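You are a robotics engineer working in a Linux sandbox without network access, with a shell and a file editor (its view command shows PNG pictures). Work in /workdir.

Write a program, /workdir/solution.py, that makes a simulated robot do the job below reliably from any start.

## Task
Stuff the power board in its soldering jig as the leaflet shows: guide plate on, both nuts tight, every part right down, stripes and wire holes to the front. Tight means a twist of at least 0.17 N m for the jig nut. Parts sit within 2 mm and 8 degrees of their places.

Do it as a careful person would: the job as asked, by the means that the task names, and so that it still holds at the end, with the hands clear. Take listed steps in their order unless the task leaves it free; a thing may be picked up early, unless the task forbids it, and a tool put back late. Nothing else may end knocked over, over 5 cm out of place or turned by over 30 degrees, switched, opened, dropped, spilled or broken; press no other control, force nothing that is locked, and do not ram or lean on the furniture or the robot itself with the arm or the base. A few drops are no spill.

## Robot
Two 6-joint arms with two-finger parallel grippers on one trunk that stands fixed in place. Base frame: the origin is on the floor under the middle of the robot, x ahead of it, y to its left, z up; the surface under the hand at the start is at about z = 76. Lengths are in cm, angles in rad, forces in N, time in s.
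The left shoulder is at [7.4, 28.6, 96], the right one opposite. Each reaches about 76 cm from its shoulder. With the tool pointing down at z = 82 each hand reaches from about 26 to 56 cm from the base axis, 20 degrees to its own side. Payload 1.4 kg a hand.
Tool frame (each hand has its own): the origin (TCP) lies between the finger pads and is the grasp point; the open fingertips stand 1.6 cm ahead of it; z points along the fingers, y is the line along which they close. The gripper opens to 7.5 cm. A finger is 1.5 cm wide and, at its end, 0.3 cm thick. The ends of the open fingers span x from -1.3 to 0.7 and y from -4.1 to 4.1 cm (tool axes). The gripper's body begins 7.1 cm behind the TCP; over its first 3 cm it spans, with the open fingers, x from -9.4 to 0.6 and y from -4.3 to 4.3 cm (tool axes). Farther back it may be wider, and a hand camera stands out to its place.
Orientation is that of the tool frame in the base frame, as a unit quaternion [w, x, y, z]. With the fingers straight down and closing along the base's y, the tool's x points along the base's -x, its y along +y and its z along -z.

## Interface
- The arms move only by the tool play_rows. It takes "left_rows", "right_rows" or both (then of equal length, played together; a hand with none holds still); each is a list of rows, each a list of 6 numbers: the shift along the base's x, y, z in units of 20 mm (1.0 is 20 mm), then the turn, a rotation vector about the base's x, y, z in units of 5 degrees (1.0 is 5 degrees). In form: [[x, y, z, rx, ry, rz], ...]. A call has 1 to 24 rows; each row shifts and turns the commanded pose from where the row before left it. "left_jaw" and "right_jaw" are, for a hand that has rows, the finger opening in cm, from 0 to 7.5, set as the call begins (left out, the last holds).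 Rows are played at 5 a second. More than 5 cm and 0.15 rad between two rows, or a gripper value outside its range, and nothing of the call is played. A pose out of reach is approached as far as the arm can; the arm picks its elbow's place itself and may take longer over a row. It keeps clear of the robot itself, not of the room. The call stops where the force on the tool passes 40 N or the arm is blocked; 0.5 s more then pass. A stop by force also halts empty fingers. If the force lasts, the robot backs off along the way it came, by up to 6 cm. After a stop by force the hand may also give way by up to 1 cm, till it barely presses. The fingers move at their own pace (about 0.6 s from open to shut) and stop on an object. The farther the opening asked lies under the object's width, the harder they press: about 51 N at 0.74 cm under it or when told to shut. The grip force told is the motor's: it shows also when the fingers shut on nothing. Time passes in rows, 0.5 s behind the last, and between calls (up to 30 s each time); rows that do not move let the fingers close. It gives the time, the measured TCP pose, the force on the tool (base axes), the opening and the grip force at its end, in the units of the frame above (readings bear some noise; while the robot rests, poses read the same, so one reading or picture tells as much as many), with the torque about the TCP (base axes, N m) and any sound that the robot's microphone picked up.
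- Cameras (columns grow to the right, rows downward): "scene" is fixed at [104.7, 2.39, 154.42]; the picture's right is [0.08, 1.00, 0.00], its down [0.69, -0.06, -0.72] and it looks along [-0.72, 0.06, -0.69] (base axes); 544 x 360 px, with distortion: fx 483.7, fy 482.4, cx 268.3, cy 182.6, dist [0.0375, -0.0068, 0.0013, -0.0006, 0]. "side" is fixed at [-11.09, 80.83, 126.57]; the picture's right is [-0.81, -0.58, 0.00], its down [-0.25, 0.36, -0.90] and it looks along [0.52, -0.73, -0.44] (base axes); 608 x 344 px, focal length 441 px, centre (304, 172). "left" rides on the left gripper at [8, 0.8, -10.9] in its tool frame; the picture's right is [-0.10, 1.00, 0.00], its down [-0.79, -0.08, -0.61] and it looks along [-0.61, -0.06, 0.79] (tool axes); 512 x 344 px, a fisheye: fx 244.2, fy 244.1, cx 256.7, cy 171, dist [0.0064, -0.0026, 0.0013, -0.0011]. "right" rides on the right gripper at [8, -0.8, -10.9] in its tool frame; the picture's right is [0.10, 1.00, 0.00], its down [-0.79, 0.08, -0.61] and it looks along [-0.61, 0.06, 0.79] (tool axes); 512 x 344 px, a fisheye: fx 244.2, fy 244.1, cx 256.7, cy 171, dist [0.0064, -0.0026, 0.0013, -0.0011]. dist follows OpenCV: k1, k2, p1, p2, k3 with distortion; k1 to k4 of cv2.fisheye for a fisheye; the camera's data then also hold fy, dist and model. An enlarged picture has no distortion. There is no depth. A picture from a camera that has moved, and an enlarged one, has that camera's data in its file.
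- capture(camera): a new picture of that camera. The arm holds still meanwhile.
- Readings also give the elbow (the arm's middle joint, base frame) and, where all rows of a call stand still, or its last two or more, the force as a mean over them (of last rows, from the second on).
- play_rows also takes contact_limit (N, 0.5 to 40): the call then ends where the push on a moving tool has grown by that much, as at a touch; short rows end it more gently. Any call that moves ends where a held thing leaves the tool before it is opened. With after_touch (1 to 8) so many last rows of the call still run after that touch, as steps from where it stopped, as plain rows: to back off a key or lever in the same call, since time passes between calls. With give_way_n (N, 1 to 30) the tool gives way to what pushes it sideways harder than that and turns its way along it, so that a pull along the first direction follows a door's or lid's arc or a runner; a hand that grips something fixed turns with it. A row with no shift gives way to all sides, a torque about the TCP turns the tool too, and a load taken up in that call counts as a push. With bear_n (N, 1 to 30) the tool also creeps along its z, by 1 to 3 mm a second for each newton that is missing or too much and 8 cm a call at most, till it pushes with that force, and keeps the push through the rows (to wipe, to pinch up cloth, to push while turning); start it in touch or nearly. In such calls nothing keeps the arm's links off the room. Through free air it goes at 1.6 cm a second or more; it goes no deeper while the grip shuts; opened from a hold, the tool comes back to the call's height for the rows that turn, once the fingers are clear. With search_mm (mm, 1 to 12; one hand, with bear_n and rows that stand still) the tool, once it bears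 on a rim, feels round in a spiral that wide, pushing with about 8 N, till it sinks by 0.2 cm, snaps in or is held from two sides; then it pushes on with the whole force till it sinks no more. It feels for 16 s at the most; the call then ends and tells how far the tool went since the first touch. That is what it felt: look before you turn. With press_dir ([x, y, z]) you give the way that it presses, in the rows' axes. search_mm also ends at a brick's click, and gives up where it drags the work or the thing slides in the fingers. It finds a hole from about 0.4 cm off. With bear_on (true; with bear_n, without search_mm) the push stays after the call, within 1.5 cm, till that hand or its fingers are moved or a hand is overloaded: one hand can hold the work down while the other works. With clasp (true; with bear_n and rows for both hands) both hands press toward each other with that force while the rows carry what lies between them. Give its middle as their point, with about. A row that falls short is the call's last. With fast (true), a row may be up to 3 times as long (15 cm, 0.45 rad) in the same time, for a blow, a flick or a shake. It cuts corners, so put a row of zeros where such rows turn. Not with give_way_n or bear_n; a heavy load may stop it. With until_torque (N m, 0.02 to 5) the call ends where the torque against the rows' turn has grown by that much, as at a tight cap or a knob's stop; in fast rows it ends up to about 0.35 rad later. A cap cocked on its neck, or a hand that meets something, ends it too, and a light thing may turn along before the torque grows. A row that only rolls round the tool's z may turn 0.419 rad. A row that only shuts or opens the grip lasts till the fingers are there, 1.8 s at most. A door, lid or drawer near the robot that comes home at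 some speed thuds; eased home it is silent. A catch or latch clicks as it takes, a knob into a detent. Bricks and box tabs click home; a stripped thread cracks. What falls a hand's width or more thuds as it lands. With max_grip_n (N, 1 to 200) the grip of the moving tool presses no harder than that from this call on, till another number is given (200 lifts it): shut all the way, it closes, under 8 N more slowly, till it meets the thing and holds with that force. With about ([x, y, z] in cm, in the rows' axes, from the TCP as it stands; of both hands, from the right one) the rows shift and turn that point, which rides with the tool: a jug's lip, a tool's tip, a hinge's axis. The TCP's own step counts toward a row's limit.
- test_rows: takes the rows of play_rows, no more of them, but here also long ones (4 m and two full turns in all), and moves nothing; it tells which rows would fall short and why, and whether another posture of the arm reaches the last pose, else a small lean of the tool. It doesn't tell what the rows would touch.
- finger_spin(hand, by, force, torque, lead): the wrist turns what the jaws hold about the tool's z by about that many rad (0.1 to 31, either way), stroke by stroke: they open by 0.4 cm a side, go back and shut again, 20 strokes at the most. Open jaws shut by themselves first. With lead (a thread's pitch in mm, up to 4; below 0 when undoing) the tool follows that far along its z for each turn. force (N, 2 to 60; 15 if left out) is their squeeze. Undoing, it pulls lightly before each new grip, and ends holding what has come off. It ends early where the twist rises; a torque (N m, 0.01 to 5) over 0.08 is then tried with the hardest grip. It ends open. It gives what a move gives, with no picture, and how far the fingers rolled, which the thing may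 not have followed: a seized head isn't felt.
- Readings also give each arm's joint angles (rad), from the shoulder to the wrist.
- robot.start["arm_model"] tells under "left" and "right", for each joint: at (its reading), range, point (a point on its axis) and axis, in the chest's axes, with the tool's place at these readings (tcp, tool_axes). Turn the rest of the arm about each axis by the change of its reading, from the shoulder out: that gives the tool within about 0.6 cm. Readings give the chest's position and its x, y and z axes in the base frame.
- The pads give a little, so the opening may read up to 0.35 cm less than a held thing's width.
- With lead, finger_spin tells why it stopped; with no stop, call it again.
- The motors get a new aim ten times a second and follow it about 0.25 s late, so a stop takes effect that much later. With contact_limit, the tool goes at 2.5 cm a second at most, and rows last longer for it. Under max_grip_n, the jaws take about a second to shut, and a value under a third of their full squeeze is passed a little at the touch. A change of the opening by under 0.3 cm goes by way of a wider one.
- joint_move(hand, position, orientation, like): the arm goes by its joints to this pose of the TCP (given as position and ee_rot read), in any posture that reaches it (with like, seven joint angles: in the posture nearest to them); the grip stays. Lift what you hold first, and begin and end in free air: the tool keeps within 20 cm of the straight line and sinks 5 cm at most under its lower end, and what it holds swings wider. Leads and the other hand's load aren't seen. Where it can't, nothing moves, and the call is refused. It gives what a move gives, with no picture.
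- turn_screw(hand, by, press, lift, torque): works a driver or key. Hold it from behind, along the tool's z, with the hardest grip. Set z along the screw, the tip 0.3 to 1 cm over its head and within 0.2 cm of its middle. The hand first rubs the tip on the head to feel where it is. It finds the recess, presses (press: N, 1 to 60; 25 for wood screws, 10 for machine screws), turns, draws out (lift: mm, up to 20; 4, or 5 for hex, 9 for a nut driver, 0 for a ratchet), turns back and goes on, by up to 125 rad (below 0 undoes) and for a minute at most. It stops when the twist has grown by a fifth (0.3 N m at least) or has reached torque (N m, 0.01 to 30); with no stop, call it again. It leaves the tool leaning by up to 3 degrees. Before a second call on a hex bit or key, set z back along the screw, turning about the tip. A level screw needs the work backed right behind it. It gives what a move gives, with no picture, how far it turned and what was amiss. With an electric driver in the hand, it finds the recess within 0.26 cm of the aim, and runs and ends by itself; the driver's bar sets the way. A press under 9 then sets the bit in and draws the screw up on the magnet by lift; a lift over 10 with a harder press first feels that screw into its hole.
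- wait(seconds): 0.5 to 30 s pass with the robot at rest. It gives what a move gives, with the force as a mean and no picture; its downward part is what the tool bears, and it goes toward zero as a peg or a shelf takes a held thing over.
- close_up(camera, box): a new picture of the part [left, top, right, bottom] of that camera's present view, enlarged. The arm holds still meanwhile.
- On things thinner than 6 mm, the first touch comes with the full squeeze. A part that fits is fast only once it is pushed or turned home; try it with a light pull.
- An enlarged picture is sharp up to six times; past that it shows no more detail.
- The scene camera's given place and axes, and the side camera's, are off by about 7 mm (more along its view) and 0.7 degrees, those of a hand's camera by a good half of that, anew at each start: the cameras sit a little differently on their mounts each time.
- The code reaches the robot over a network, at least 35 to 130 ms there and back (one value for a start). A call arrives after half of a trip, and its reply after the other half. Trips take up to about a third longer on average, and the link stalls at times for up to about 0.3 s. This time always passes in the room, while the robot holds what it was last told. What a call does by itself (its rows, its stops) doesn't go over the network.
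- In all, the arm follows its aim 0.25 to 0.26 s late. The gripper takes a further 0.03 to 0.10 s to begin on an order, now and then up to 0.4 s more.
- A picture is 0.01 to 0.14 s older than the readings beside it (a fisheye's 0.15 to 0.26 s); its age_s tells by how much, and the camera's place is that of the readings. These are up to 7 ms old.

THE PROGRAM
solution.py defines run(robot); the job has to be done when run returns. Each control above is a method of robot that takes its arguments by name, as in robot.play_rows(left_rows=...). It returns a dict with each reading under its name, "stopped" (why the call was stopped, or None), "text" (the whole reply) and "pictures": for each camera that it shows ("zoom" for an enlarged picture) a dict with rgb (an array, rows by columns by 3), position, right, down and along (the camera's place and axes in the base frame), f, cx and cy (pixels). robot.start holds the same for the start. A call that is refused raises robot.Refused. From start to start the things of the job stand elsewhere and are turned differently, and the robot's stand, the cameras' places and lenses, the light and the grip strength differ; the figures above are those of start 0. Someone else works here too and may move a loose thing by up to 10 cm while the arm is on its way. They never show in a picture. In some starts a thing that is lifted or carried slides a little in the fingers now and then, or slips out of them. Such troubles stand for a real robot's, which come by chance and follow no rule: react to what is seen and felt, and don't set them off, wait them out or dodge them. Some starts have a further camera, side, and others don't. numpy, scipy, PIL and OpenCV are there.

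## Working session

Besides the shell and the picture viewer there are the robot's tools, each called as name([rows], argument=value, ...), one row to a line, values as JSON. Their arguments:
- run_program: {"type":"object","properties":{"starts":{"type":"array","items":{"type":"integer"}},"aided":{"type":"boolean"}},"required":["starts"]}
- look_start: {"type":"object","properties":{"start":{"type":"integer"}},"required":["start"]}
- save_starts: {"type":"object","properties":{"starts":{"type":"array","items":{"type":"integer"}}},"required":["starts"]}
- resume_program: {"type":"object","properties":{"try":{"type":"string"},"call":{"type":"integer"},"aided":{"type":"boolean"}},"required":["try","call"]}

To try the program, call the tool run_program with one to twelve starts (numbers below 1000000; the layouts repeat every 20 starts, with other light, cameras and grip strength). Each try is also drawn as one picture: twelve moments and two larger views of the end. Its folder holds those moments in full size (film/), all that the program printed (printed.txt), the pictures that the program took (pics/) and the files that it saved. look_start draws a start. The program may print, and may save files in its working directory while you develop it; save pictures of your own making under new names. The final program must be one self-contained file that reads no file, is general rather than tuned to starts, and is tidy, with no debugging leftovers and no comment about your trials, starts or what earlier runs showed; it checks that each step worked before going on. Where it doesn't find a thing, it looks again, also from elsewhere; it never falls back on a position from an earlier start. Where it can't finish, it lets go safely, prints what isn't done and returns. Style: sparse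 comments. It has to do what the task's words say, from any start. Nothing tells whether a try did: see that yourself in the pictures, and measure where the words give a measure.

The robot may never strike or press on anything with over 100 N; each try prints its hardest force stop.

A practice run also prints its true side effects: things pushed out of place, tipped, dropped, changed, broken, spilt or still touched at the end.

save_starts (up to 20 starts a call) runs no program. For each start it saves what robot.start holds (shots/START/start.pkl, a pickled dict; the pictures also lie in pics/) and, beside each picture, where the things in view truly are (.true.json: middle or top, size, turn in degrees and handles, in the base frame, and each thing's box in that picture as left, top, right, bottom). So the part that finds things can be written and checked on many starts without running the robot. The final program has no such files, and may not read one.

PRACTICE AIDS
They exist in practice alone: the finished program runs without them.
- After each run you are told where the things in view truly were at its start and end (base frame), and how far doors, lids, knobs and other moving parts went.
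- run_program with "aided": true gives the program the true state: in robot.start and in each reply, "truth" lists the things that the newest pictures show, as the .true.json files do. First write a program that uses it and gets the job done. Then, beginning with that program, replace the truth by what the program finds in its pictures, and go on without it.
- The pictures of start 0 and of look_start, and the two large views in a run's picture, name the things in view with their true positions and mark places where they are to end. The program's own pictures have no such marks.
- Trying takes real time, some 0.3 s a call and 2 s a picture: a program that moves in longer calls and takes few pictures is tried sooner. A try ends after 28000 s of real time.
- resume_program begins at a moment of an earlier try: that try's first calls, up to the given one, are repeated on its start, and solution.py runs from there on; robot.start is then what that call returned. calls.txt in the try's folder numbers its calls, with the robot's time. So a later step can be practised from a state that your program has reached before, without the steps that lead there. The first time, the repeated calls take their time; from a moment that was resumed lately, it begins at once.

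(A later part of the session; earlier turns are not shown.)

```bash
cd /workdir && cat src/c_arm.py
```

```text
class Trouble(Exception):
    """A step went wrong, and may be tried again."""


class Slip(Trouble):
    """A held thing got away."""


class Defeat(Exception):
    """A step went wrong for good."""


class Chain:
    """An arm's kinematics."""
    JOINTS = [0, 1, 3, 4, 5, 6]

    def __init__(self, model, chest):
        self.at = np.array(model["at"])[self.JOINTS]
        self.limits = np.array(model["range"])[self.JOINTS]
        self.points = apply(chest, np.array(model["point"])[self.JOINTS])
        self.axes = np.array(model["axis"])[self.JOINTS] @ chest[:3, :3].T
        self.axes /= norm(self.axes, axis=1, keepdims=True)
        self.tool = chest @ pose(model["tcp"], rot(rotvec(np.array(model["tool_axes"]).T)))

    def forward(self, q):
        T, axes, points = np.eye(4), [], []
        for axis, point, angle in zip(self.axes, self.points, q - self.at):
            axes.append(T[:3, :3] @ axis)
            points.append(apply(T, point))
            R = rot(axis * angle)
            T = T @ pose(point - R @ point, R)
        T = T @ self.tool
        return T, np.c_[np.cross(axes, T[:3, 3] - np.array(points)), axes].T

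    def solve(self, goal, q):
        """Joint angles for a pose, or None where it is out of comfortable reach."""
        for _ in range(25):
            T, J = self.forward(q)
            miss = np.r_[goal[:3, 3] - T[:3, 3], rotvec(goal[:3, :3] @ T[:3, :3].T)]
            if norm(miss) < 1e-4:
                return q
            step = np.linalg.lstsq(J, miss, rcond=None)[0]
            q = q + step * min(1, 0.4 / np.abs(step).max())
        return None

    def reach(self, q):
        """The way from the shoulder to the wrist."""
        def moved(joint):
            return apply(self.forward(np.r_[q[:joint], self.at[joint:]])[0] @ inv(self.tool), self.points[joint])

        return moved(3) - moved(1)

    def easy(self, q, margin, stretch):
        """Whether the joints keep a margin to their limits, and the elbow is stretched no more than this share."""
        if q is None:
            return False
        span = norm(self.points[2] - self.points[1]) + norm(self.points[3] - self.points[2])
        within = (q > self.limits[:, 0] + margin) & (q < self.limits[:, 1] - margin)
        return within.all() and norm(self.reach(q)) < span * stretch


class Arm:
    """Moves one arm against its joints' friction and keeps track of where its tool truly is."""
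    PLAY = np.array([3.0, 2.2, 2.5, 3.0, 2.8, 2.5]) * 1e-3
    BAND = np.array([9, 28.5, 19, 17, 16, 16]) * 1e-3
    SCATTER = np.array([1.0, 2.5, 2.5, 1.8, 1.8, 1.8]) * 1e-3
    STIFFNESS = np.array([80, 80, 80, 10, 10, 10]) * 100.0
    # Spread of the errors in the readings: passing and lasting ones of the joints, of the stand, of the tool.
    ERRORS = np.r_[[0.0025] * 6, [0.04] * 6, 2, 2, 1, 0.012, 0.012, 0.06, [0.2] * 3, [0.008] * 3]
    NIMBLE = [1, 3, 4, 5]
    HUB = pose((45, 0, 80))
    WIDE, MIDDLE, NEAR = [76, 0, 436, 300], [116, 0, 396, 250], [156, 30, 356, 230]

    def __init__(self, robot, side):
        self.robot, self.side = robot, side
        self.way = 1 if side == "left" else -1
        start = robot.start
        chest = pose(start["chest position"], rot(rotvec(np.array(start["chest axes"]).T)))
        self.chain = Chain(start["arm_model"][side], chest)
        self.q = np.array(start[side + "_joint angles"])[Chain.JOINTS]
        self.errors, self.doubt = np.zeros(24), np.diag(self.ERRORS ** 2)
        J = self.chain.forward(self.q)[1][:3]
        self.doubt[6:12, 6:12] = inv(inv(self.doubt[6:12, 6:12]) + J.T @ J / 0.6 ** 2)
        self.take(start)
        self.command = self.q.copy()
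        self.friction = self.BAND.copy()
        self.variance = np.array([np.diag([0.01, 0.12 * band]) ** 2 for band in self.BAND])
        camera = start["pictures"][side]
        axes = rot(rotvec(np.c_[camera["right"], camera["down"], camera["along"]]))
        self.eye = inv(pose(camera["position"], axes)) @ self.tool
        self.grey = self.load = self.local = self.span = None
        self.calibrated = False

    def take(self, reply):
        """Notes a reading. The links follow the motors only once the gears' play is taken up."""
        self.reply = reply
        motors = np.array(reply[self.side + "_joint angles"])[Chain.JOINTS]
        before, self.q = self.q, np.clip(self.q, motors - self.PLAY, motors + self.PLAY)
        kept = np.r_[np.exp(-norm(self.q - before) / 0.6 - 0.04 * (self.q != before)), np.ones(18)]
        self.errors = self.errors * kept
        self.doubt = self.doubt * np.outer(kept, kept) + np.diag((1 - kept ** 2) * self.ERRORS ** 2)
        self.tool = self.place(self.errors)
        self.opening = reply[self.side + "_grip_width"]
        self.squeeze = reply[self.side + "_finger_force"]
        self.torque = reply[self.side + "_wrist_torque"][2]

    def stand(self, errors):
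        return self.HUB @ nudge(errors[12:18]) @ inv(self.HUB)

    def place(self, errors, turn=0):
        return self.stand(errors) @ self.chain.forward(self.q + turn + errors[:6] + errors[6:12])[0] @ nudge(errors[18:])

    def jacobian(self, q, point):
        T, J = self.chain.forward(q + self.errors[6:12])
        turn = rot(self.errors[15:18])
        return np.r_[turn @ (J[:3] + np.cross(J[3:].T, T[:3, :3] @ point).T), turn @ J[3:]]

    def joints(self, T, near):
        error = self.errors[:6] + self.errors[6:12]
        q = self.chain.solve(inv(self.stand(self.errors)) @ T @ inv(nudge(self.errors[18:])), near + error)
        return None if q is None else q - error

    def solved(self, T, near):
        """Joint angles for a pose, which is drawn toward the shoulder where it is just out of reach."""
        back = (self.chain.points[0] - T[:3, 3]) * (1, 1, 0)
        near = np.r_[near[:2], max(near[2], 0.6), near[3:]]
        for shortfall in np.arange(0, 4, 0.1):
            q = self.joints(pose(back / norm(back) * shortfall) @ T, near)
            if self.chain.easy(q, 0.0, 0.989):
                return q
        raise Trouble("a pose is out of the %s arm's reach" % self.side)

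    def reaches(self, T, stretch=0.978):
        return self.chain.easy(self.joints(T, self.chain.at), 0.09, stretch)

    def observe(self, view, seen, known, unknown=(0, 0, 0, 0, 0, 0)):
        """A Kalman filter for the errors, fed with a thing as seen in a view and its known place."""
        def miss(errors):
            return gap(seen, self.eye @ inv(self.place(errors)) @ known)

        noise = view.covariance + np.diag(np.add(unknown, [0.01] * 3 + [0.0004] * 3) ** 2)
        errors = self.errors
        for attempt in range(3):
            e = miss(errors)
            H = np.array([miss(errors + d) - e for d in np.eye(24) * 1e-5]).T / 1e-5
            if attempt == 0:
                surprise = e @ np.linalg.solve(H @ self.doubt @ H.T + noise, e)
                self.doubt[:6, :6] += np.eye(6) * 0.0007 ** 2 * max(surprise - 10, 0)
            S = H @ self.doubt @ H.T + noise
            gain = self.doubt @ H.T @ inv(S)
            errors = self.errors + gain @ (H @ (errors - self.errors) - e)
        self.doubt = self.doubt - gain @ S @ gain.T
        self.errors, self.doubt = errors, (self.doubt + self.doubt.T) / 2
        self.tool = self.place(errors)
        view.world = self.eye @ inv(self.tool)

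    # Motion

    def band_at(self, q):
        """How far each joint's command has to lead before the joint moves. For the shoulder this grows with the reach."""
        return self.friction * np.r_[1, 0.1 + norm(self.chain.reach(q)[:2]) / 44.5, 1, 1, 1, 1]

    @property
    def band(self):
        return self.band_at(self.q)

    def play(self, commands, jaw=None, free=True, **options):
        rows, T = [], self.chain.forward(self.command)[0]
        for command in commands:
            N = self.chain.forward(command)[0]
            shift, turn = N[:3, 3] - T[:3, 3], rotvec(N[:3, :3] @ T[:3, :3].T)
            parts = int(max(norm(shift) / 4.8, norm(turn) / 0.145) / (3 if options.get("fast") else 1)) + 1
            rows += [list(np.r_[shift / 2, np.degrees(turn) / 5] / parts)] * parts
            T = N
        if jaw is not None:
            options[self.side + "_jaw"] = float(np.clip(jaw, 0, 7.5))
        before = self.q
        for chunk in np.array_split(rows, (len(rows) - 1) // 24 + 1):
            self.take(self.robot.play_rows(**{self.side + "_rows": chunk.tolist()}, **options))
            if self.load and self.opening < self.span - 0.6:
                self.forget_slack()
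                name, self.span = self.load.name, self.opening
                self.load = self.load if self.opening > 0.7 else None
                raise Slip("the %s slipped in the fingers" % name)
            if self.reply["stopped"]:
                self.forget_slack()
                return False
        self.command = np.array(commands[-1])
        self.variance[:, 0, 0] += (norm(self.q - before) * 0.01) ** 2 + 1e-6
        if free:
            self.learn_slack(self.q - before)
        return True

    def learn_slack(self, travel):
        """A Kalman filter for the middle and the width of each joint's dead band."""
        slack = self.command - self.q
        way = np.sign(slack)
        ran = travel * way > 0.003
        H = np.c_[np.ones(6), way * self.band / self.friction]
        PH = np.einsum("jab,jb->ja", self.variance, H)
        gain = PH * (ran / ((PH * H).sum(1) + (2.2 * self.SCATTER) ** 2 + (0.012 * travel) ** 2))[:, None]
        middle, width = gain.T * (slack - way * self.band)
        self.variance -= gain[:, :, None] * PH[:, None]
        self.variance[:, 1, 1] += (0.01 * self.BAND) ** 2
        self.friction = np.clip(self.friction + width, 0.7 * self.BAND, 1.4 * self.BAND)
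        self.command = self.q + np.clip(slack - middle, -2 * self.band, 2 * self.band)

    def forget_slack(self):
        self.command = self.q.copy()
        self.variance[:, 0, 0] += self.band ** 2

    def route(self, goals, step):
        """Joint angles along straight lines through the goals."""
        path, T = [self.q], self.tool
        for goal in goals:
            turn = rotvec(goal[:3, :3] @ T[:3, :3].T)
            n = int(max(norm(goal[:3, 3] - T[:3, 3]) / step, norm(turn) / min(0.13, 0.1 * step))) + 1
            for t in np.arange(1, n + 1) / n:
                path.append(self.solved(pose(T[:3, 3] + t * (goal[:3, 3] - T[:3, 3]), rot(turn * t) @ T[:3, :3]), path[-1]))
            T = goal

    def follow(self, path, rest=1, **options):
        """Leads each joint by its dead band, on the side to which it is going."""
        slack, commands = self.command - self.q, []
        anchor = path[0].copy()
        for q in path[1:]:
            going, band = np.abs(q - anchor) > 0.002, self.band_at(q)
            slack = np.where(going, np.sign(q - anchor) * band, np.clip(slack, -band, band))
            anchor = np.where(going, q, anchor)
            commands.append(q + slack)
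        return self.play(commands + commands[-1:] * rest, **options)

    def go(self, *goals, step=2.5, **options):
        return self.follow(self.route(goals, step), **options)

    def miss(self, goal, point, arc=False):
        """What is left to a goal at a point of the tool, in cm and degrees, and how the joints act on that.
        With arc, it leaves out what lowering the shoulder to the goal's height would put right."""
        T, J = self.tool, self.jacobian(self.q, point)
        miss = np.r_[apply(goal, point) - apply(T, point), np.degrees(rotvec(goal[:3, :3] @ T[:3, :3].T))]
        J, slide = np.r_[J[:3], np.degrees(J[3:])], np.eye(6)
        if arc:
            slide[:, 2] += slide[2] - J[:, 1] / J[2, 1]
        return slide @ miss, slide @ J

    def near(self, goal, within, point, arc=False):
        return (np.abs(self.miss(goal, point, arc)[0]) < within).all()

    def settle(self, goal, within, point, arc=False, tries=4):
        """Nudges as few joints as will do, till a point of the tool is within these cm and degrees of the goal."""
        for _ in range(tries):
            if self.near(goal, within, point, arc):
                return
            miss, J = self.miss(goal, point, arc)
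            miss, J = miss / within, (J.T / within).T
            best, change = np.inf, None
            for used in itertools.product((False, True), repeat=6):
                A = J * used
                d = np.linalg.solve(A.T @ A + np.eye(6) * 400, A.T @ miss)
                cost = norm(A @ d - miss) ** 2 + norm(A * self.SCATTER) ** 2 + 400 * norm(d) ** 2
                if any(used) and cost < best:
                    best, change = cost, d
            way, slack = np.sign(change), self.command - self.q
            lead = np.where(way != 0, way * np.maximum(self.band, way * slack), 0.5 * slack)
            self.play([self.q + change + lead] * 2)

    def shoulder_turn(self, q, height):
        return np.eye(6)[1] * height / self.jacobian(q, PAD)[2, 1]

    def over(self, T, height):
        """The pose from which a dip by this height ends at T."""
        q = self.solved(T, self.q)
        return self.place(self.errors, q + self.shoulder_turn(q, height) - self.q)

    def dip(self, depth, free=False):
        """Lowers the tool by the shoulder alone: joints that stick and slip apart would take it off its line."""
        turn = self.shoulder_turn(self.q, -depth)
        lead = np.sign(turn) * np.maximum(self.band, np.sign(turn) * (self.command - self.q))
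        self.variance[1, 0, 0] += 0.01 ** 2
        self.play([self.q + lead + turn * t for t in np.r_[np.linspace(0, 1, int(depth / 0.3) + 2), 1]], free=free)

    def creep(self, steps, point):
        """Takes a point of the held thing through short steps of (pose, force, rows) by the shoulder and wrist alone."""
        J, here = self.jacobian(self.q, apply(self.local, point)), apply(self.tool @ self.local, point)
        turn, commands = np.zeros(6), []
        for T, force, rows in steps:
            before, turn = turn, np.zeros(6)
            turn[self.NIMBLE] = np.linalg.solve(J[np.ix_([0, 1, 2, 5], self.NIMBLE)], np.r_[apply(T, point) - here, 0])
            strain = J[:3].T @ (rz(yaw_of(T)) @ force) / self.STIFFNESS
            lead = np.clip((turn - before) / 0.002, -1, 1) * self.band
            commands += list(self.q + strain + lead + np.linspace(before, turn, rows + 1)[1:])
        self.play(commands + commands[-1:], free=False)

    def bear(self, steps, point=(0, 0, 0), local=None, free=False, **options):
        """Takes a held thing through steps of (pose, force, rows). The joints' springs give the force at a point of it."""
        path, local = [self.q], self.local if local is None else local
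        for T, force, rows in steps:
            q = self.solved(T @ inv(local), path[-1])
            load = self.jacobian(q, apply(local, point))[:3].T @ (rz(yaw_of(T)) @ force)
            path += list(np.linspace(path[-1], q + load / self.STIFFNESS, rows + 1)[1:])
        return self.follow(np.array(path), free=free, **options)

    def held_off(self, T, point=(0, 0, 0)):
        """How far a point of the held thing is from where a pose would have it."""
        return offset(T @ pose(point), self.tool @ self.local @ pose(point))

    def grip(self, opening, rows=3, **options):
        self.play([self.command] * rows, jaw=opening, free=False, **options)
        self.variance[:, 0, 0] += 0.003 ** 2

    # Sight

    def look(self, box=WIDE):
        view = View(self.robot.close_up(camera=self.side, box=list(box))["pictures"]["zoom"])
        view.world = self.eye @ inv(self.tool)
        if self.grey is not None:
            for way, hull in itertools.product((-1, 1), FINGER_HULLS):
                view.hide(self.eye, (np.array(hull) + (0, self.opening / 2, 0)) * (1, way, 1))
            view.hide(self.eye, GRIPPER_BODY)
            view.balance(self.grey * self.finger_colour(view).mean() / self.grey.mean())
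        return view

    def learn_camera(self):
        """Finds the camera's true place on the hand, and its colour cast, from the look of the fingers."""
        self.grey = None
        view = self.look([166, 90, 346, 270])
        edges = finger_edges(self.opening)
        brightness = np.log(view.smooth.max(2) + 10)
        best = (-np.inf, None)
        for depth in np.arange(-1.6, 1.7, 0.4):
            T = pose((0, 0, depth)) @ self.eye
            u, n = view.normals(T, edges)
            span = np.arange(-50, 51, 2)
            shifts = np.stack(np.meshgrid(span, span), -1).reshape(-1, 1, 2)
            steps = view.sample(shifts + u - 3 * n, brightness) - view.sample(shifts + u + 3 * n, brightness)
            score = np.clip(steps, -0.3, 0.3).mean(1)
            if score.max() > best[0]:
                best = (score.max(), pose(np.r_[shifts[score.argmax(), 0] * 14.5 / view.f, 0]) @ T)
        eye, share = view.fit(best[1], edges, (0.5, 0.5, 0.5, 0.001, 0.001, 0.003), (5, 3, 2, 1.5), least=4)
        if share < 0.8:
            return False
        self.eye = eye
        self.grey = self.finger_colour(view)
        return True

    def finger_colour(self, view):
        spots = [(0.8, way * (self.opening / 2 + y), z) for way in (-1, 1) for y in (0.6, 0.8, 1.0) for z in (-2.8, -3.2, -3.6)]
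        return np.median(view.sample(view.project(self.eye, spots)), axis=0)
```

```bash
cd /workdir && cat src/a_geom.py src/a_look.py
```

```text
import copy
import itertools

import cv2
import numpy as np
from numpy.linalg import inv, norm
from scipy.spatial.transform import Rotation

DOWN = np.diag([-1.0, 1.0, -1.0])


def rot(vector):
    return cv2.Rodrigues(np.array(vector, float))[0]


def rotvec(R):
    return Rotation.from_matrix(R).as_rotvec()


def rx(degrees):
    return rot([np.radians(degrees), 0, 0])


def ry(degrees):
    return rot([0, np.radians(degrees), 0])


def rz(degrees):
    return rot([0, 0, np.radians(degrees)])


def pose(p=(0, 0, 0), R=np.eye(3)):
    T = np.eye(4)
    T[:3, :3], T[:3, 3] = R, p
    return T


def nudge(v):
    return pose(v[:3], rot(v[3:]))


def gap(A, B):
    """Shift and turn that take pose A to pose B, in A's axes."""
    D = inv(A) @ B
    return np.r_[D[:3, 3], rotvec(D[:3, :3])]


def offset(A, B):
    """The gap in cm and degrees."""
    return gap(A, B) * np.r_[1, 1, 1, np.degrees([1, 1, 1])]


def apply(T, X):
    return np.asarray(X, float) @ T[:3, :3].T + T[:3, 3]


def raised(T, height):
    return pose((0, 0, height)) @ T


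def levelled(T):
    return pose(T[:3, 3], rz(yaw_of(T)))


def apart(A, B):
    return norm(A[:2, 3] - B[:2, 3])


def yaw_of(T):
    return np.degrees(np.arctan2(T[1, 0] - T[0, 1], T[0, 0] + T[1, 1]))


def tilt_of(T):
    return np.degrees(np.arccos(np.clip(T[2, 2], -1, 1)))


# An edge model has a row for each point: place, tangent, and the sign of the step in brightness toward the
# tangent's right as seen from the camera (0 if unknown). Outlines run so that their right is outward.
# A sign of size COLOUR stands for a step in how much a pixel has of the thing's colour.
COLOUR = 2


def signed(edges, sign):
    return np.c_[edges[:, :6], np.full(len(edges), sign)]


def line(a, b, n, sign=0):
    a, b = np.array(a, float), np.array(b, float)
    t = (np.arange(n)[:, None] + 1) / (n + 1)
    return np.c_[a + (b - a) * t, np.tile(np.r_[(b - a) / norm(b - a), sign], (n, 1))]


def corners(x, y, w, h, z):
    return np.array([(x + i * w / 2, y + j * h / 2, z) for i, j in ((-1, -1), (1, -1), (1, 1), (-1, 1))])


def outline(x, y, w, h, z, sign=0, step=0.3):
    c = corners(x, y, w, h, z)
    return np.vstack([line(c[i - 1], c[i], max(2, int(norm(c[i] - c[i - 1]) / step)), sign) for i in range(4)])


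def ring(x, y, r, z, sign=0, n=24):
    a = np.arange(n) * 2 * np.pi / n
    return np.c_[x + r * np.cos(a), y + r * np.sin(a), z + 0 * a, -np.sin(a), np.cos(a), 0 * a, sign + 0 * a]


def facing(edges, eye):
    """Which points of a level outline belong to a wall that the eye sees from outside."""
    return ((eye[:2] - edges[:, :2]) * np.c_[edges[:, 4], -edges[:, 3]]).sum(1) > 0


def lowered(edges, depth):
    return edges - np.outer(np.broadcast_to(depth, len(edges)), [0, 0, 1, 0, 0, 0, 0])


def unblocked(edges, eye, blocks):
    """The points that the eye sees past some upright blocks, each given as (x, y, length, width, top)."""
    bounds = np.array([[(x - w / 2 - 0.15, y - h / 2 - 0.15, -1), (x + w / 2 + 0.15, y + h / 2 + 0.15, top + 0.1)]
                       for x, y, w, h, top in blocks])
    X = edges[:, None, None, :3]
    t = (bounds - X) / (eye - X + 1e-9)
    enter, leave = t.min(2).max(2), t.max(2).min(2)
    return edges[~((enter < leave) & (leave > 0)).any(1)]


def prism(eye, w, h, top, foot, round_=False, step=0.15):
    """Silhouette of an upright block or cylinder, and the edges inside it."""
    if round_:
        rim = ring(0, 0, w / 2, top, n=int(np.pi * w / step))
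        half = np.arccos(min(w / 2 / norm(eye[:2]), 1))
        posts = [(w / 2 * np.cos(a), w / 2 * np.sin(a)) for a in np.arctan2(eye[1], eye[0]) + np.array([-half, half])]
        sides = [line((*posts[0], top), (*posts[0], foot), 10), line((*posts[1], foot), (*posts[1], top), 10)]
    else:
        rim = outline(0, 0, w, h, top, step=step)
        c = corners(0, 0, w, h, top)
        seen = [eye[0] < -w / 2, eye[1] < -h / 2, eye[0] > w / 2, eye[1] > h / 2]
        down = np.array([0, 0, foot - top])
        sides = [line(*((c[i], c[i] + down) if seen[(i + 1) % 4] else (c[i] + down, c[i])), 10)
                 for i in range(4) if seen[i] != seen[(i + 1) % 4]]
    near = facing(rim, eye)
    return np.vstack([lowered(rim, near * (top - foot))] + sides), rim[near]


# Colours relative to the fingers' grey: red against green, yellow against blue, brightness.
PALETTE = [("grey", (-0.05, -0.07, 0.19)), ("grey", (-0.03, -0.05, 0.28)), ("grey", (-0.04, -0.03, 0.08)),
           ("black", (0.0, 0.0, -0.03)), ("black", (0.0, 0.05, -0.15)), ("black", (0.15, 0.05, -0.1)),
           ("bench", (-0.27, 0.0, 0.06)), ("bench", (-0.2, 0.05, -0.05)),
           ("green", (-0.55, 0.0, 0.15)), ("green", (-0.9, 0.05, 0.1)), ("green", (-0.3, -0.02, 0.22)),
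           ("green", (-0.55, 0.2, 0.05)),
           ("khaki", (0.03, 0.25, 0.22)), ("khaki", (0.04, 0.3, 0.12)),
           ("brown", (0.3, 0.2, 0.05)), ("brown", (0.38, 0.3, -0.05)), ("brown", (0.2, 0.12, 0.08)),
           ("pink", (0.18, 0.05, 0.23)), ("pink", (0.25, 0.12, 0.18)),
           ("red", (1.05, 0.55, 0.1)), ("orange", (0.75, 0.73, 0.15)),
           ("yellow", (0.24, 0.75, 0.17)),
           ("blue", (-0.25, -0.65, 0.1)), ("blue", (-0.05, -0.35, 0.03))]

# The inner edge, tip and outer edge of a finger in tool axes, y measured from its pad.
FINGER = [((-2.29, 0.01, -0.43), (-0.55, 0, 1.6), 10), ((-0.55, 0, 1.6), (0.45, 0, 1.6), 6),
          ((0.48, 0.02, 1.67), (0.55, 0.17, 1.67), 3), ((0.6, 0.305, 1.42), (0.58, 0.84, -1.48), 10)]
FINGER_HULLS = [[(0.65, 0.3, 1.67), (0.5, 0, 1.67), (-0.55, 0, 1.6), (-2.3, 0, -0.4), (0.8, 0.75, -1.5), (0.8, 0, -1.5)],
                [(-2.3, 0, -0.4), (0.8, 0.75, -1.5), (0.8, 0, -1.5), (1.1, 2.6, -5), (1.1, 2.6, -7), (1.1, 0, -7), (-7, 0.2, -6)]]
GRIPPER_BODY = [(x, y, z) for x in (-9, 1.0) for y in (-5.5, 5.5) for z in (-6.9, -9)]
PAD = np.array([-0.2, 0, 1.2])


def finger_edges(opening):
    left = [line(*[np.multiply(p, (1, -1, 1)) - (0, opening / 2, 0) for p in (b, a)], n, 1) for a, b, n in FINGER]
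    right = [line(*[np.add(p, (0, opening / 2, 0)) for p in (a, b)], n, 1) for a, b, n in FINGER]
    return np.vstack(left + right) * [1, 1, 1, 1, 1, 1, -1]


def hold(point, lean):
    """A grasp in a thing's axes: the fingers close along its length and the camera is at its front."""
    return pose(point, rz(90) @ ry(-lean) @ DOWN)


def inside(x, y, cx, cy, w, h):
    return (abs(x - cx) < w / 2) & (abs(y - cy) < h / 2)


# The kit. Each thing's axes: x along its length, -y to its front, z up.

WINDOWS = {
    "two-way terminal": [(-7.2, -5.1)],
    "three-way terminal": [(-2.4, -5.1), (2.4, -5.1), (7.2, -5.1)],
    "relay": [(-8.0, -2.2), (-4.4, -2.2), (4.4, -2.2), (8.0, -2.2)],
    "small capacitor": [(4.4, 1.0), (7.8, 1.0)],
    "film capacitor": [(-8.0, 0.6), (-4.2, 0.6)],
    "ring choke": [(-2.0, 4.8)],
    "transformer": [(-7.2, 4.0)],
    "large capacitor": [(3.0, 4.5), (7.4, 4.5)],
}
SIZES = {"two-way terminal": (1.8, 1.4, 2.1), "three-way terminal": (2.4, 1.4, 2.1), "relay": (2.0, 1.6, 2.1),
         "small capacitor": (1.6, 1.6, 2.5), "film capacitor": (2.6, 1.2, 2.2), "ring choke": (2.8, 1.6, 3.3),
         "transformer": (4.2, 3.5, 3.1), "large capacitor": (2.5, 2.5, 3.5), "nut": (2.4, 2.4, 0.8)}
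ROUND = ("small capacitor", "large capacitor")
STUDS = [(11.4, 1.8), (-11.4, 0.0)]
SINK = (0.0, 1.2, 3.4, 1.4)
HANDLE = (0.0, -2.0, 3.0, 1.4)
# Heights above the guide plate's top, once that is on.
BOARD_TOP, FOAM_TOP, MAT_TOP, TIGHT_NUT_TOP = -0.7, -2.2, -2.7, 1.36


class Large:
    cell, extent, levels, enough = 0.3, 15.5, (0,), 0.2
    hang, place = 3.0, None

    def image(self, view):
        return view.contrast(*self.colours)

    def hide(self, view, T):
        view.hide(T, self.rim[:, :3], 4)
        x, y, w, h, top = self.blocks[0]
        view.hide(T, np.vstack([corners(x, y, w, h, 0), corners(x, y, w, h, top)]))

    def match(self, view, T, slack, level=False):
        """Refines a pose that is within about slack cm of the thing's. Gives None if the thing isn't there."""
        turn = 0.03 * slack + 0.005
        spread = np.r_[[slack] * 3, [0.003 if level else turn] * 2, turn]
        reach = min(20.0, slack * view.f / max(T[2, 3], 10))
        guesses = [T]
        if reach > 5:
            guesses.append(view.fit(T, self.border, spread, np.geomspace(reach, 4, 4), self.image(view) * 30)[0])
        T, _ = max((view.fit(T, self.edges, spread, (4, 2.5, 1.5, 1.5), view.redness) for T in guesses), key=lambda fit: fit[1])
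        T, share = view.fit(T, self.edges, (1, 1, 1, 0.03, 0.03, 0.03) if level else spread, (1.5,), view.redness)
        view.covariance = view.covariance * self.doubt ** 2
        return T if share > 0.6 and view.points > 40 else None

    def match_held(self, view, T, pad=None):
        seen = self.match(view, T, 0.5)
        return self.match(view, T, 2.0) if seen is None else seen

    def seek(self, view, centre, radius, yaws):
        """Searches a view for the thing lying level near a point."""
        for height in (0, 1.5, -1.5):
            fits, turns = [], (0, 180)[:1 + (np.ptp(yaws) > 180)]
            for T, turn in itertools.product(view.scan(self, centre + (0, 0, height), radius, yaws)[:1], turns):
                fit = self.match(view, view.world @ T @ pose(R=rz(turn)), 2.0)
                if fit is not None:
                    fits.append((view.points, fit))
            if fits:
                return self.match(view, max(fits, key=lambda f: f[0])[1], 0.3)
        return None


class Plate(Large):
    name, colours, doubt = "guide plate", ("khaki",), 2
    length, grasp = HANDLE[2], hold((*HANDLE[:2], 2.3), 0)
    openings = [(x, y, SIZES[k][0] + 0.08, SIZES[k][1] + 0.08, k in ROUND) for k in WINDOWS for x, y in WINDOWS[k]]
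    openings.append((0.0, 1.2, 3.78, 1.78, False))
    rims = np.vstack([ring(x, y, w / 2, 0, 1) if round_ else outline(x, y, w, h, 0, 1) for x, y, w, h, round_ in openings])
    rim = outline(0, 0, 24.4, 13.4, 0, -1, 0.6)

    def __init__(self):
        self.blocks = [(*HANDLE, 2.2)]

    def edges(self, eye):
        return unblocked(np.vstack([self.rims, lowered(self.rim, 0.4 * facing(self.rim, eye))]), eye, self.blocks)

    def border(self, eye):
        rim = signed(self.rim, -COLOUR)
        return unblocked(np.vstack([signed(self.rims[::2], COLOUR), rim, rim]), eye, self.blocks)

    def stencil(self, x, y):
        holes = np.any([inside(x, y, *o[:4]) for o in self.openings], axis=0)
        return 2.0 * (inside(x, y, 0, 0, 24.4, 13.4) & ~holes) - inside(x, y, 0, 0, 25.4, 14.4)


class Board(Large):
    name, colours, doubt = "board", ("green",), 2
    length, grasp = SINK[2], hold((*SINK[:2], 2.7), 6)
    legs = {"two-way terminal": [(-0.4, 0), (0.4, 0)], "three-way terminal": [(-0.75, 0), (0, 0), (0.75, 0)],
            "relay": corners(0, 0, 1.2, 0.8, 0)[:, :2], "small capacitor": [(0, -0.375), (0, 0.375)],
            "film capacitor": [(-1, 0), (1, 0)], "ring choke": corners(0, 0, 1.8, 0.8, 0)[:, :2],
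            "transformer": corners(0, 0, 2.0, 2.5, 0)[:, :2], "large capacitor": [(0, -0.5), (0, 0.5)]}
    pads = np.vstack([ring(x + i, y + j, 0.23, 0, -1, 6) for k, pins in legs.items() for x, y in WINDOWS[k] for i, j in pins])
    rim = outline(0, 0, 20, 13, 0)
    blocks = [(*SINK, 2.6)]

    def edges(self, eye):
        return unblocked(np.vstack([self.pads, lowered(self.rim, 0.16 * facing(self.rim, eye))]), eye, self.blocks)

    def border(self, eye):
        return signed(self.rim, -COLOUR)

    def stencil(self, x, y):
        return 2.0 * (inside(x, y, 0, 0, 20, 13) & ~inside(x, y, *SINK)) - inside(x, y, 0, 0, 22, 15)


class Jig(Large):
    name, colours, doubt = "jig", ("brown",), 5
    rim = outline(0, 0, 24.96, 14.96, 0)
    label = np.vstack([outline(0, -7.15, 6, 0.5, 0, -1, 0.2), line((3, -7.3, 0), (3, -7, 0), 14, -1),
                       line((-3, -7, 0), (-3, -7.3, 0), 14, -1)])

    def edges(self, eye):
        return np.vstack([signed(self.rim[~facing(self.rim, eye + (0, -2, 0))], -COLOUR), self.label])

    def border(self, eye):
        foot = lowered(self.rim, 1.7 * facing(self.rim, eye))
        return np.vstack([signed(foot[::2], -COLOUR), signed(self.label[-28:], COLOUR)])

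    def stencil(self, x, y):
        frame = inside(x, y, 0, 0, 25, 15) & ~inside(x, y, 0, 0, 19.4, 12.4) & ~inside(x, y, 0, -7.15, 6, 0.6)
        return 2.0 * frame - (inside(x, y, 0, 0, 27, 17) & ~inside(x, y, 0, 0, 16, 9))


class Block:
    """A small thing. Its origin is the middle of its top."""
    cell, enough, round_, depth = 0.1, 0.5, False, 0.8
    yaws, yaw_spread, likely = np.arange(-75, 76, 15), 0.15, (24, 0, 0)

    def __init__(self, name, *colours):
        self.name, self.colours = name, colours
        self.length, self.width, self.height = SIZES[name]
        self.extent = np.hypot(self.length, self.width) / 2 + 0.5
        self.levels, self.hang, self.rests = (0, -self.height), self.height + 0.7, FOAM_TOP + self.height

    def at(self, place):
        piece = copy.copy(self)
        piece.place = place
        return piece

    def pinch(self, lean):
        """A grasp whose fingertips reach about equally deep at any lean."""
        return hold((0, 0, 0.7 * np.sin(np.radians(lean - 12)) - self.depth), lean) @ pose(-PAD)

    def hide(self, view, T):
        top = ring(0, 0, self.length / 2, 0, n=12)[:, :3] if self.round_ else corners(0, 0, self.length, self.width, 0)
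        view.hide(T, np.vstack([top, top - (0, 0, self.height + 0.5)]))

    def image(self, view):
        return view.contrast(*self.colours)

    def stencil(self, x, y):
        return 2.0 * inside(x, y, 0, 0, self.length, self.width) - inside(x, y, 0, 0, self.length + 0.8, self.width + 0.8)

    def border(self, eye):
        return signed(prism(eye, self.length, self.width, 0, -self.height, self.round_)[0], -COLOUR)

    def edges(self, eye):
        return np.vstack(prism(eye, self.length - 0.04, self.width - 0.04, -0.01, 0.01 - self.height))

    def marked(self, view, T):
        """Whether the colours tell it from other things of a like outline."""
        return True

    def fit(self, view, T, spread, sunk=0.0):
        """Refines a pose, of which the lowest cm may be sunk out of sight. Gives None if the thing isn't there."""
        def shown(model):
            return lambda eye: (lambda edges: edges[edges[:, 2] > sunk - self.height - 0.1])(model(eye))

        prior, colour, pixels, slack = T, view.contrast(*self.colours) * 30, view.f / max(T[2, 3], 5), max(spread[:2])
        if slack > 0.3:
            T, _ = view.fit(T, shown(self.border), spread, np.geomspace(max(slack * pixels, 3), 3, 3), colour)
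        T, share = view.fit(T, shown(self.edges), spread, (max(0.2 * pixels, 3), 3, 2, 1.5), colour, 3, prior)
        return T if share > 0.65 and view.points > 20 else None

    def match(self, view, T, slack, height=0.4):
        T = self.fit(view, T, (slack, slack, height, 0.002, 0.002, self.yaw_spread))
        return T if T is not None and self.marked(view, T) else None

    def match_held(self, view, T, pad=None):
        """Refines its pose in the hand. Given the point that the pads hold, it may have slid or turned about that."""
        turn = self.yaw_spread if self.round_ else 0.008
        best = self.fit(view, T, (0.1, 0.2, 0.12, 0.008, 0.006, turn))
        points = 0 if best is None else view.points
        for pitch in () if pad is None or best is not None and view.share > 0.85 else (0, -12, 12):
            seen = self.fit(view, T @ pose(pad, rx(pitch)) @ pose(-pad), (0.2, 0.4, 0.5, 0.04, 0.015, turn))
            if seen is not None and view.share > 0.75 and view.points > 1.15 * points:
                if norm(apply(seen, pad) - apply(T, pad)) < 0.9:
                    best, points = seen, view.points
        return best


class Terminal(Block):
    """A block with wire holes in its front."""

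    def __init__(self, name, holes, *colours):
        super().__init__(name, *colours)
        front = pose((0, -self.width / 2, 0), rx(90))
        rims = np.vstack([outline(x, -0.7, 0.4, 0.56, 0, 1, 0.14) for x in holes])
        self.holes = np.c_[apply(front, rims[:, :3]), rims[:, 3:6] @ front[:3, :3].T, rims[:, 6]]
        self.spots = np.array([[(x, -self.width / 2, z) for x in holes] for z in (-0.7, -1.5)])

    def shows_front(self, eye):
        return bool(eye[1] < -0.3 * norm(eye))

    def edges(self, eye):
        body = prism(eye, self.length - 0.04, self.width - 0.04, -0.01, 0.06 - self.height)
        return np.vstack([*body] + [self.holes] * self.shows_front(eye))

    def marked(self, view, T):
        holes, wall = view.sample(view.project(T, self.spots))[..., 1]
        return not self.shows_front(inv(T)[:3, 3]) or (holes < 0.85 * wall).all()


class Choke(Block):
    depth, enough = 1.3, 0.35
    MIDDLE, CORE, WINDING = np.array([0, 0, -1.4]), 0.75, 0.45

    def __init__(self, *args):
        super().__init__(*args)
        self.levels = (-0.7, -1.6)

    def stencil(self, x, y):
        return 2.0 * inside(x, y, 0, 0, 2.2, 1.0) - inside(x, y, 0, 0, 3.2, 2.0)

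    def border(self, eye):
        return self.edges(eye)

    def edges(self, eye):
        base = signed(prism(eye, self.length - 0.03, self.width - 0.04, -2.33, 0.01 - self.height)[0], 1)
        toward = (eye - base[:, :3]) / norm(eye - base[:, :3], axis=1, keepdims=True)
        passing = base[:, None, :3] + toward[:, None] * np.arange(0, 4, 0.2)[:, None] - self.MIDDLE
        base = base[(np.hypot(norm(passing[..., ::2], axis=2) - self.CORE, passing[..., 1]) > 0.65).all(1)]
        a = np.radians(np.arange(-20, 201, 8))
        out, along = np.c_[np.cos(a), 0 * a, np.sin(a)], np.c_[-np.sin(a), 0 * a, np.cos(a)]
        core = self.MIDDLE + self.CORE * out
        side = np.cross(along, eye - core)
        side *= np.sign((side * out).sum(1, keepdims=True)) / norm(side, axis=1, keepdims=True)
        return np.vstack([base, np.c_[core + self.WINDING * side, np.cross(eye - core, side), np.full(len(a), -COLOUR)]])

    def marked(self, view, T):
        return view.share_of(T, line((-1.3, -0.8, -2.5), (1.3, -0.8, -2.5), 12), "black", "bench", "brown") > 0.6


class Can(Block):
    """An upright capacitor with a bright top in a dark rim, and a stripe down its front."""
    round_, enough, depth, yaws = True, 0.3, 1.1, np.zeros(1)

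    def __init__(self, name, disc, stripe, *colours):
        super().__init__(name, *colours)
        self.disc, self.stripe, self.levels = disc, stripe, (0,)

    def image(self, view):
        brightness = np.log(view.smooth[..., 0] + 10)
        bright = np.clip(5 * (brightness - cv2.GaussianBlur(brightness, (0, 0), 5)), -1, 1)
        return np.where(view.where("grey", "blue", "black"), bright, 0)

    def stencil(self, x, y):
        r = np.hypot(x, y)
        return 1.0 * (abs(r - self.disc + 0.2) < 0.15) - (abs(r - (self.disc + self.length / 2) / 2) < 0.09)

    def border(self, eye):
        disc = ring(0, 0, self.disc, 0, -1, 40)
        return disc[(disc[:, 1] > 0) | (abs(disc[:, 0]) > self.stripe + 0.05)]

    def edges(self, eye):
        r = self.length / 2
        rim = ring(0, 0, r - 0.02, -0.05, 1, 40)
        x, y = self.stripe, -np.sqrt(r ** 2 - self.stripe ** 2)
        stripe = [line((-x, y, -0.3), (-x, y, -self.height), 12, -1), line((x, y, -self.height), (x, y, -0.3), 12, -1),
                  line((-x, y, -self.height), (x, y, -self.height), 6, -1)]
        return np.vstack([self.border(eye), rim[~facing(rim, eye)]] + stripe * int(eye[1] < -abs(eye[0]) / 2))

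    def marked(self, view, T):
        wall = np.vstack([ring(0, 0, self.length / 2, z) for z in (-0.3, -0.7, -1.1)])
        wall = wall[facing(wall, inv(T)[:3, 3]) & (abs(wall[:, 0]) > self.stripe + 0.1)]
        return view.share_of(T, np.vstack([wall, ring(0, 0, self.disc + 0.1, 0)]), *self.colours) > 0.3


class Knurled(Block):
    round_, depth, yaws, yaw_spread, likely = True, 0.25, np.zeros(1), 0.002, (-2, -7, 0)

    def __init__(self, *args):
        super().__init__(*args)
        self.hang, self.rests = 2.2, MAT_TOP + 1.2

    def stencil(self, x, y):
        r = np.hypot(x, y)
        return 2.0 * (r < 1.2) - (r < 1.6)

    def edges(self, eye):
        top, foot = ring(0, 0, 1.228, -0.05, n=48), ring(0, 0, 1.246, -0.86, n=48)
        return np.vstack([top, foot[facing(foot, eye)], ring(0, 0, 0.316, 0, 1)])


NUT = Knurled("nut", "yellow", "khaki")
PARTS = [Terminal("two-way terminal", (-0.41, 0.41), "grey"), Terminal("three-way terminal", (-0.74, 0, 0.74), "green", "bench"),
         Block("relay", "orange", "red"), Can("small capacitor", 0.587, 0.305, "blue"), Block("film capacitor", "yellow"),
         Choke("ring choke", "orange", "yellow", "red"), Block("transformer", "blue"),
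         Can("large capacitor", 1.04, 0.48, "black", "brown", "bench")]
```

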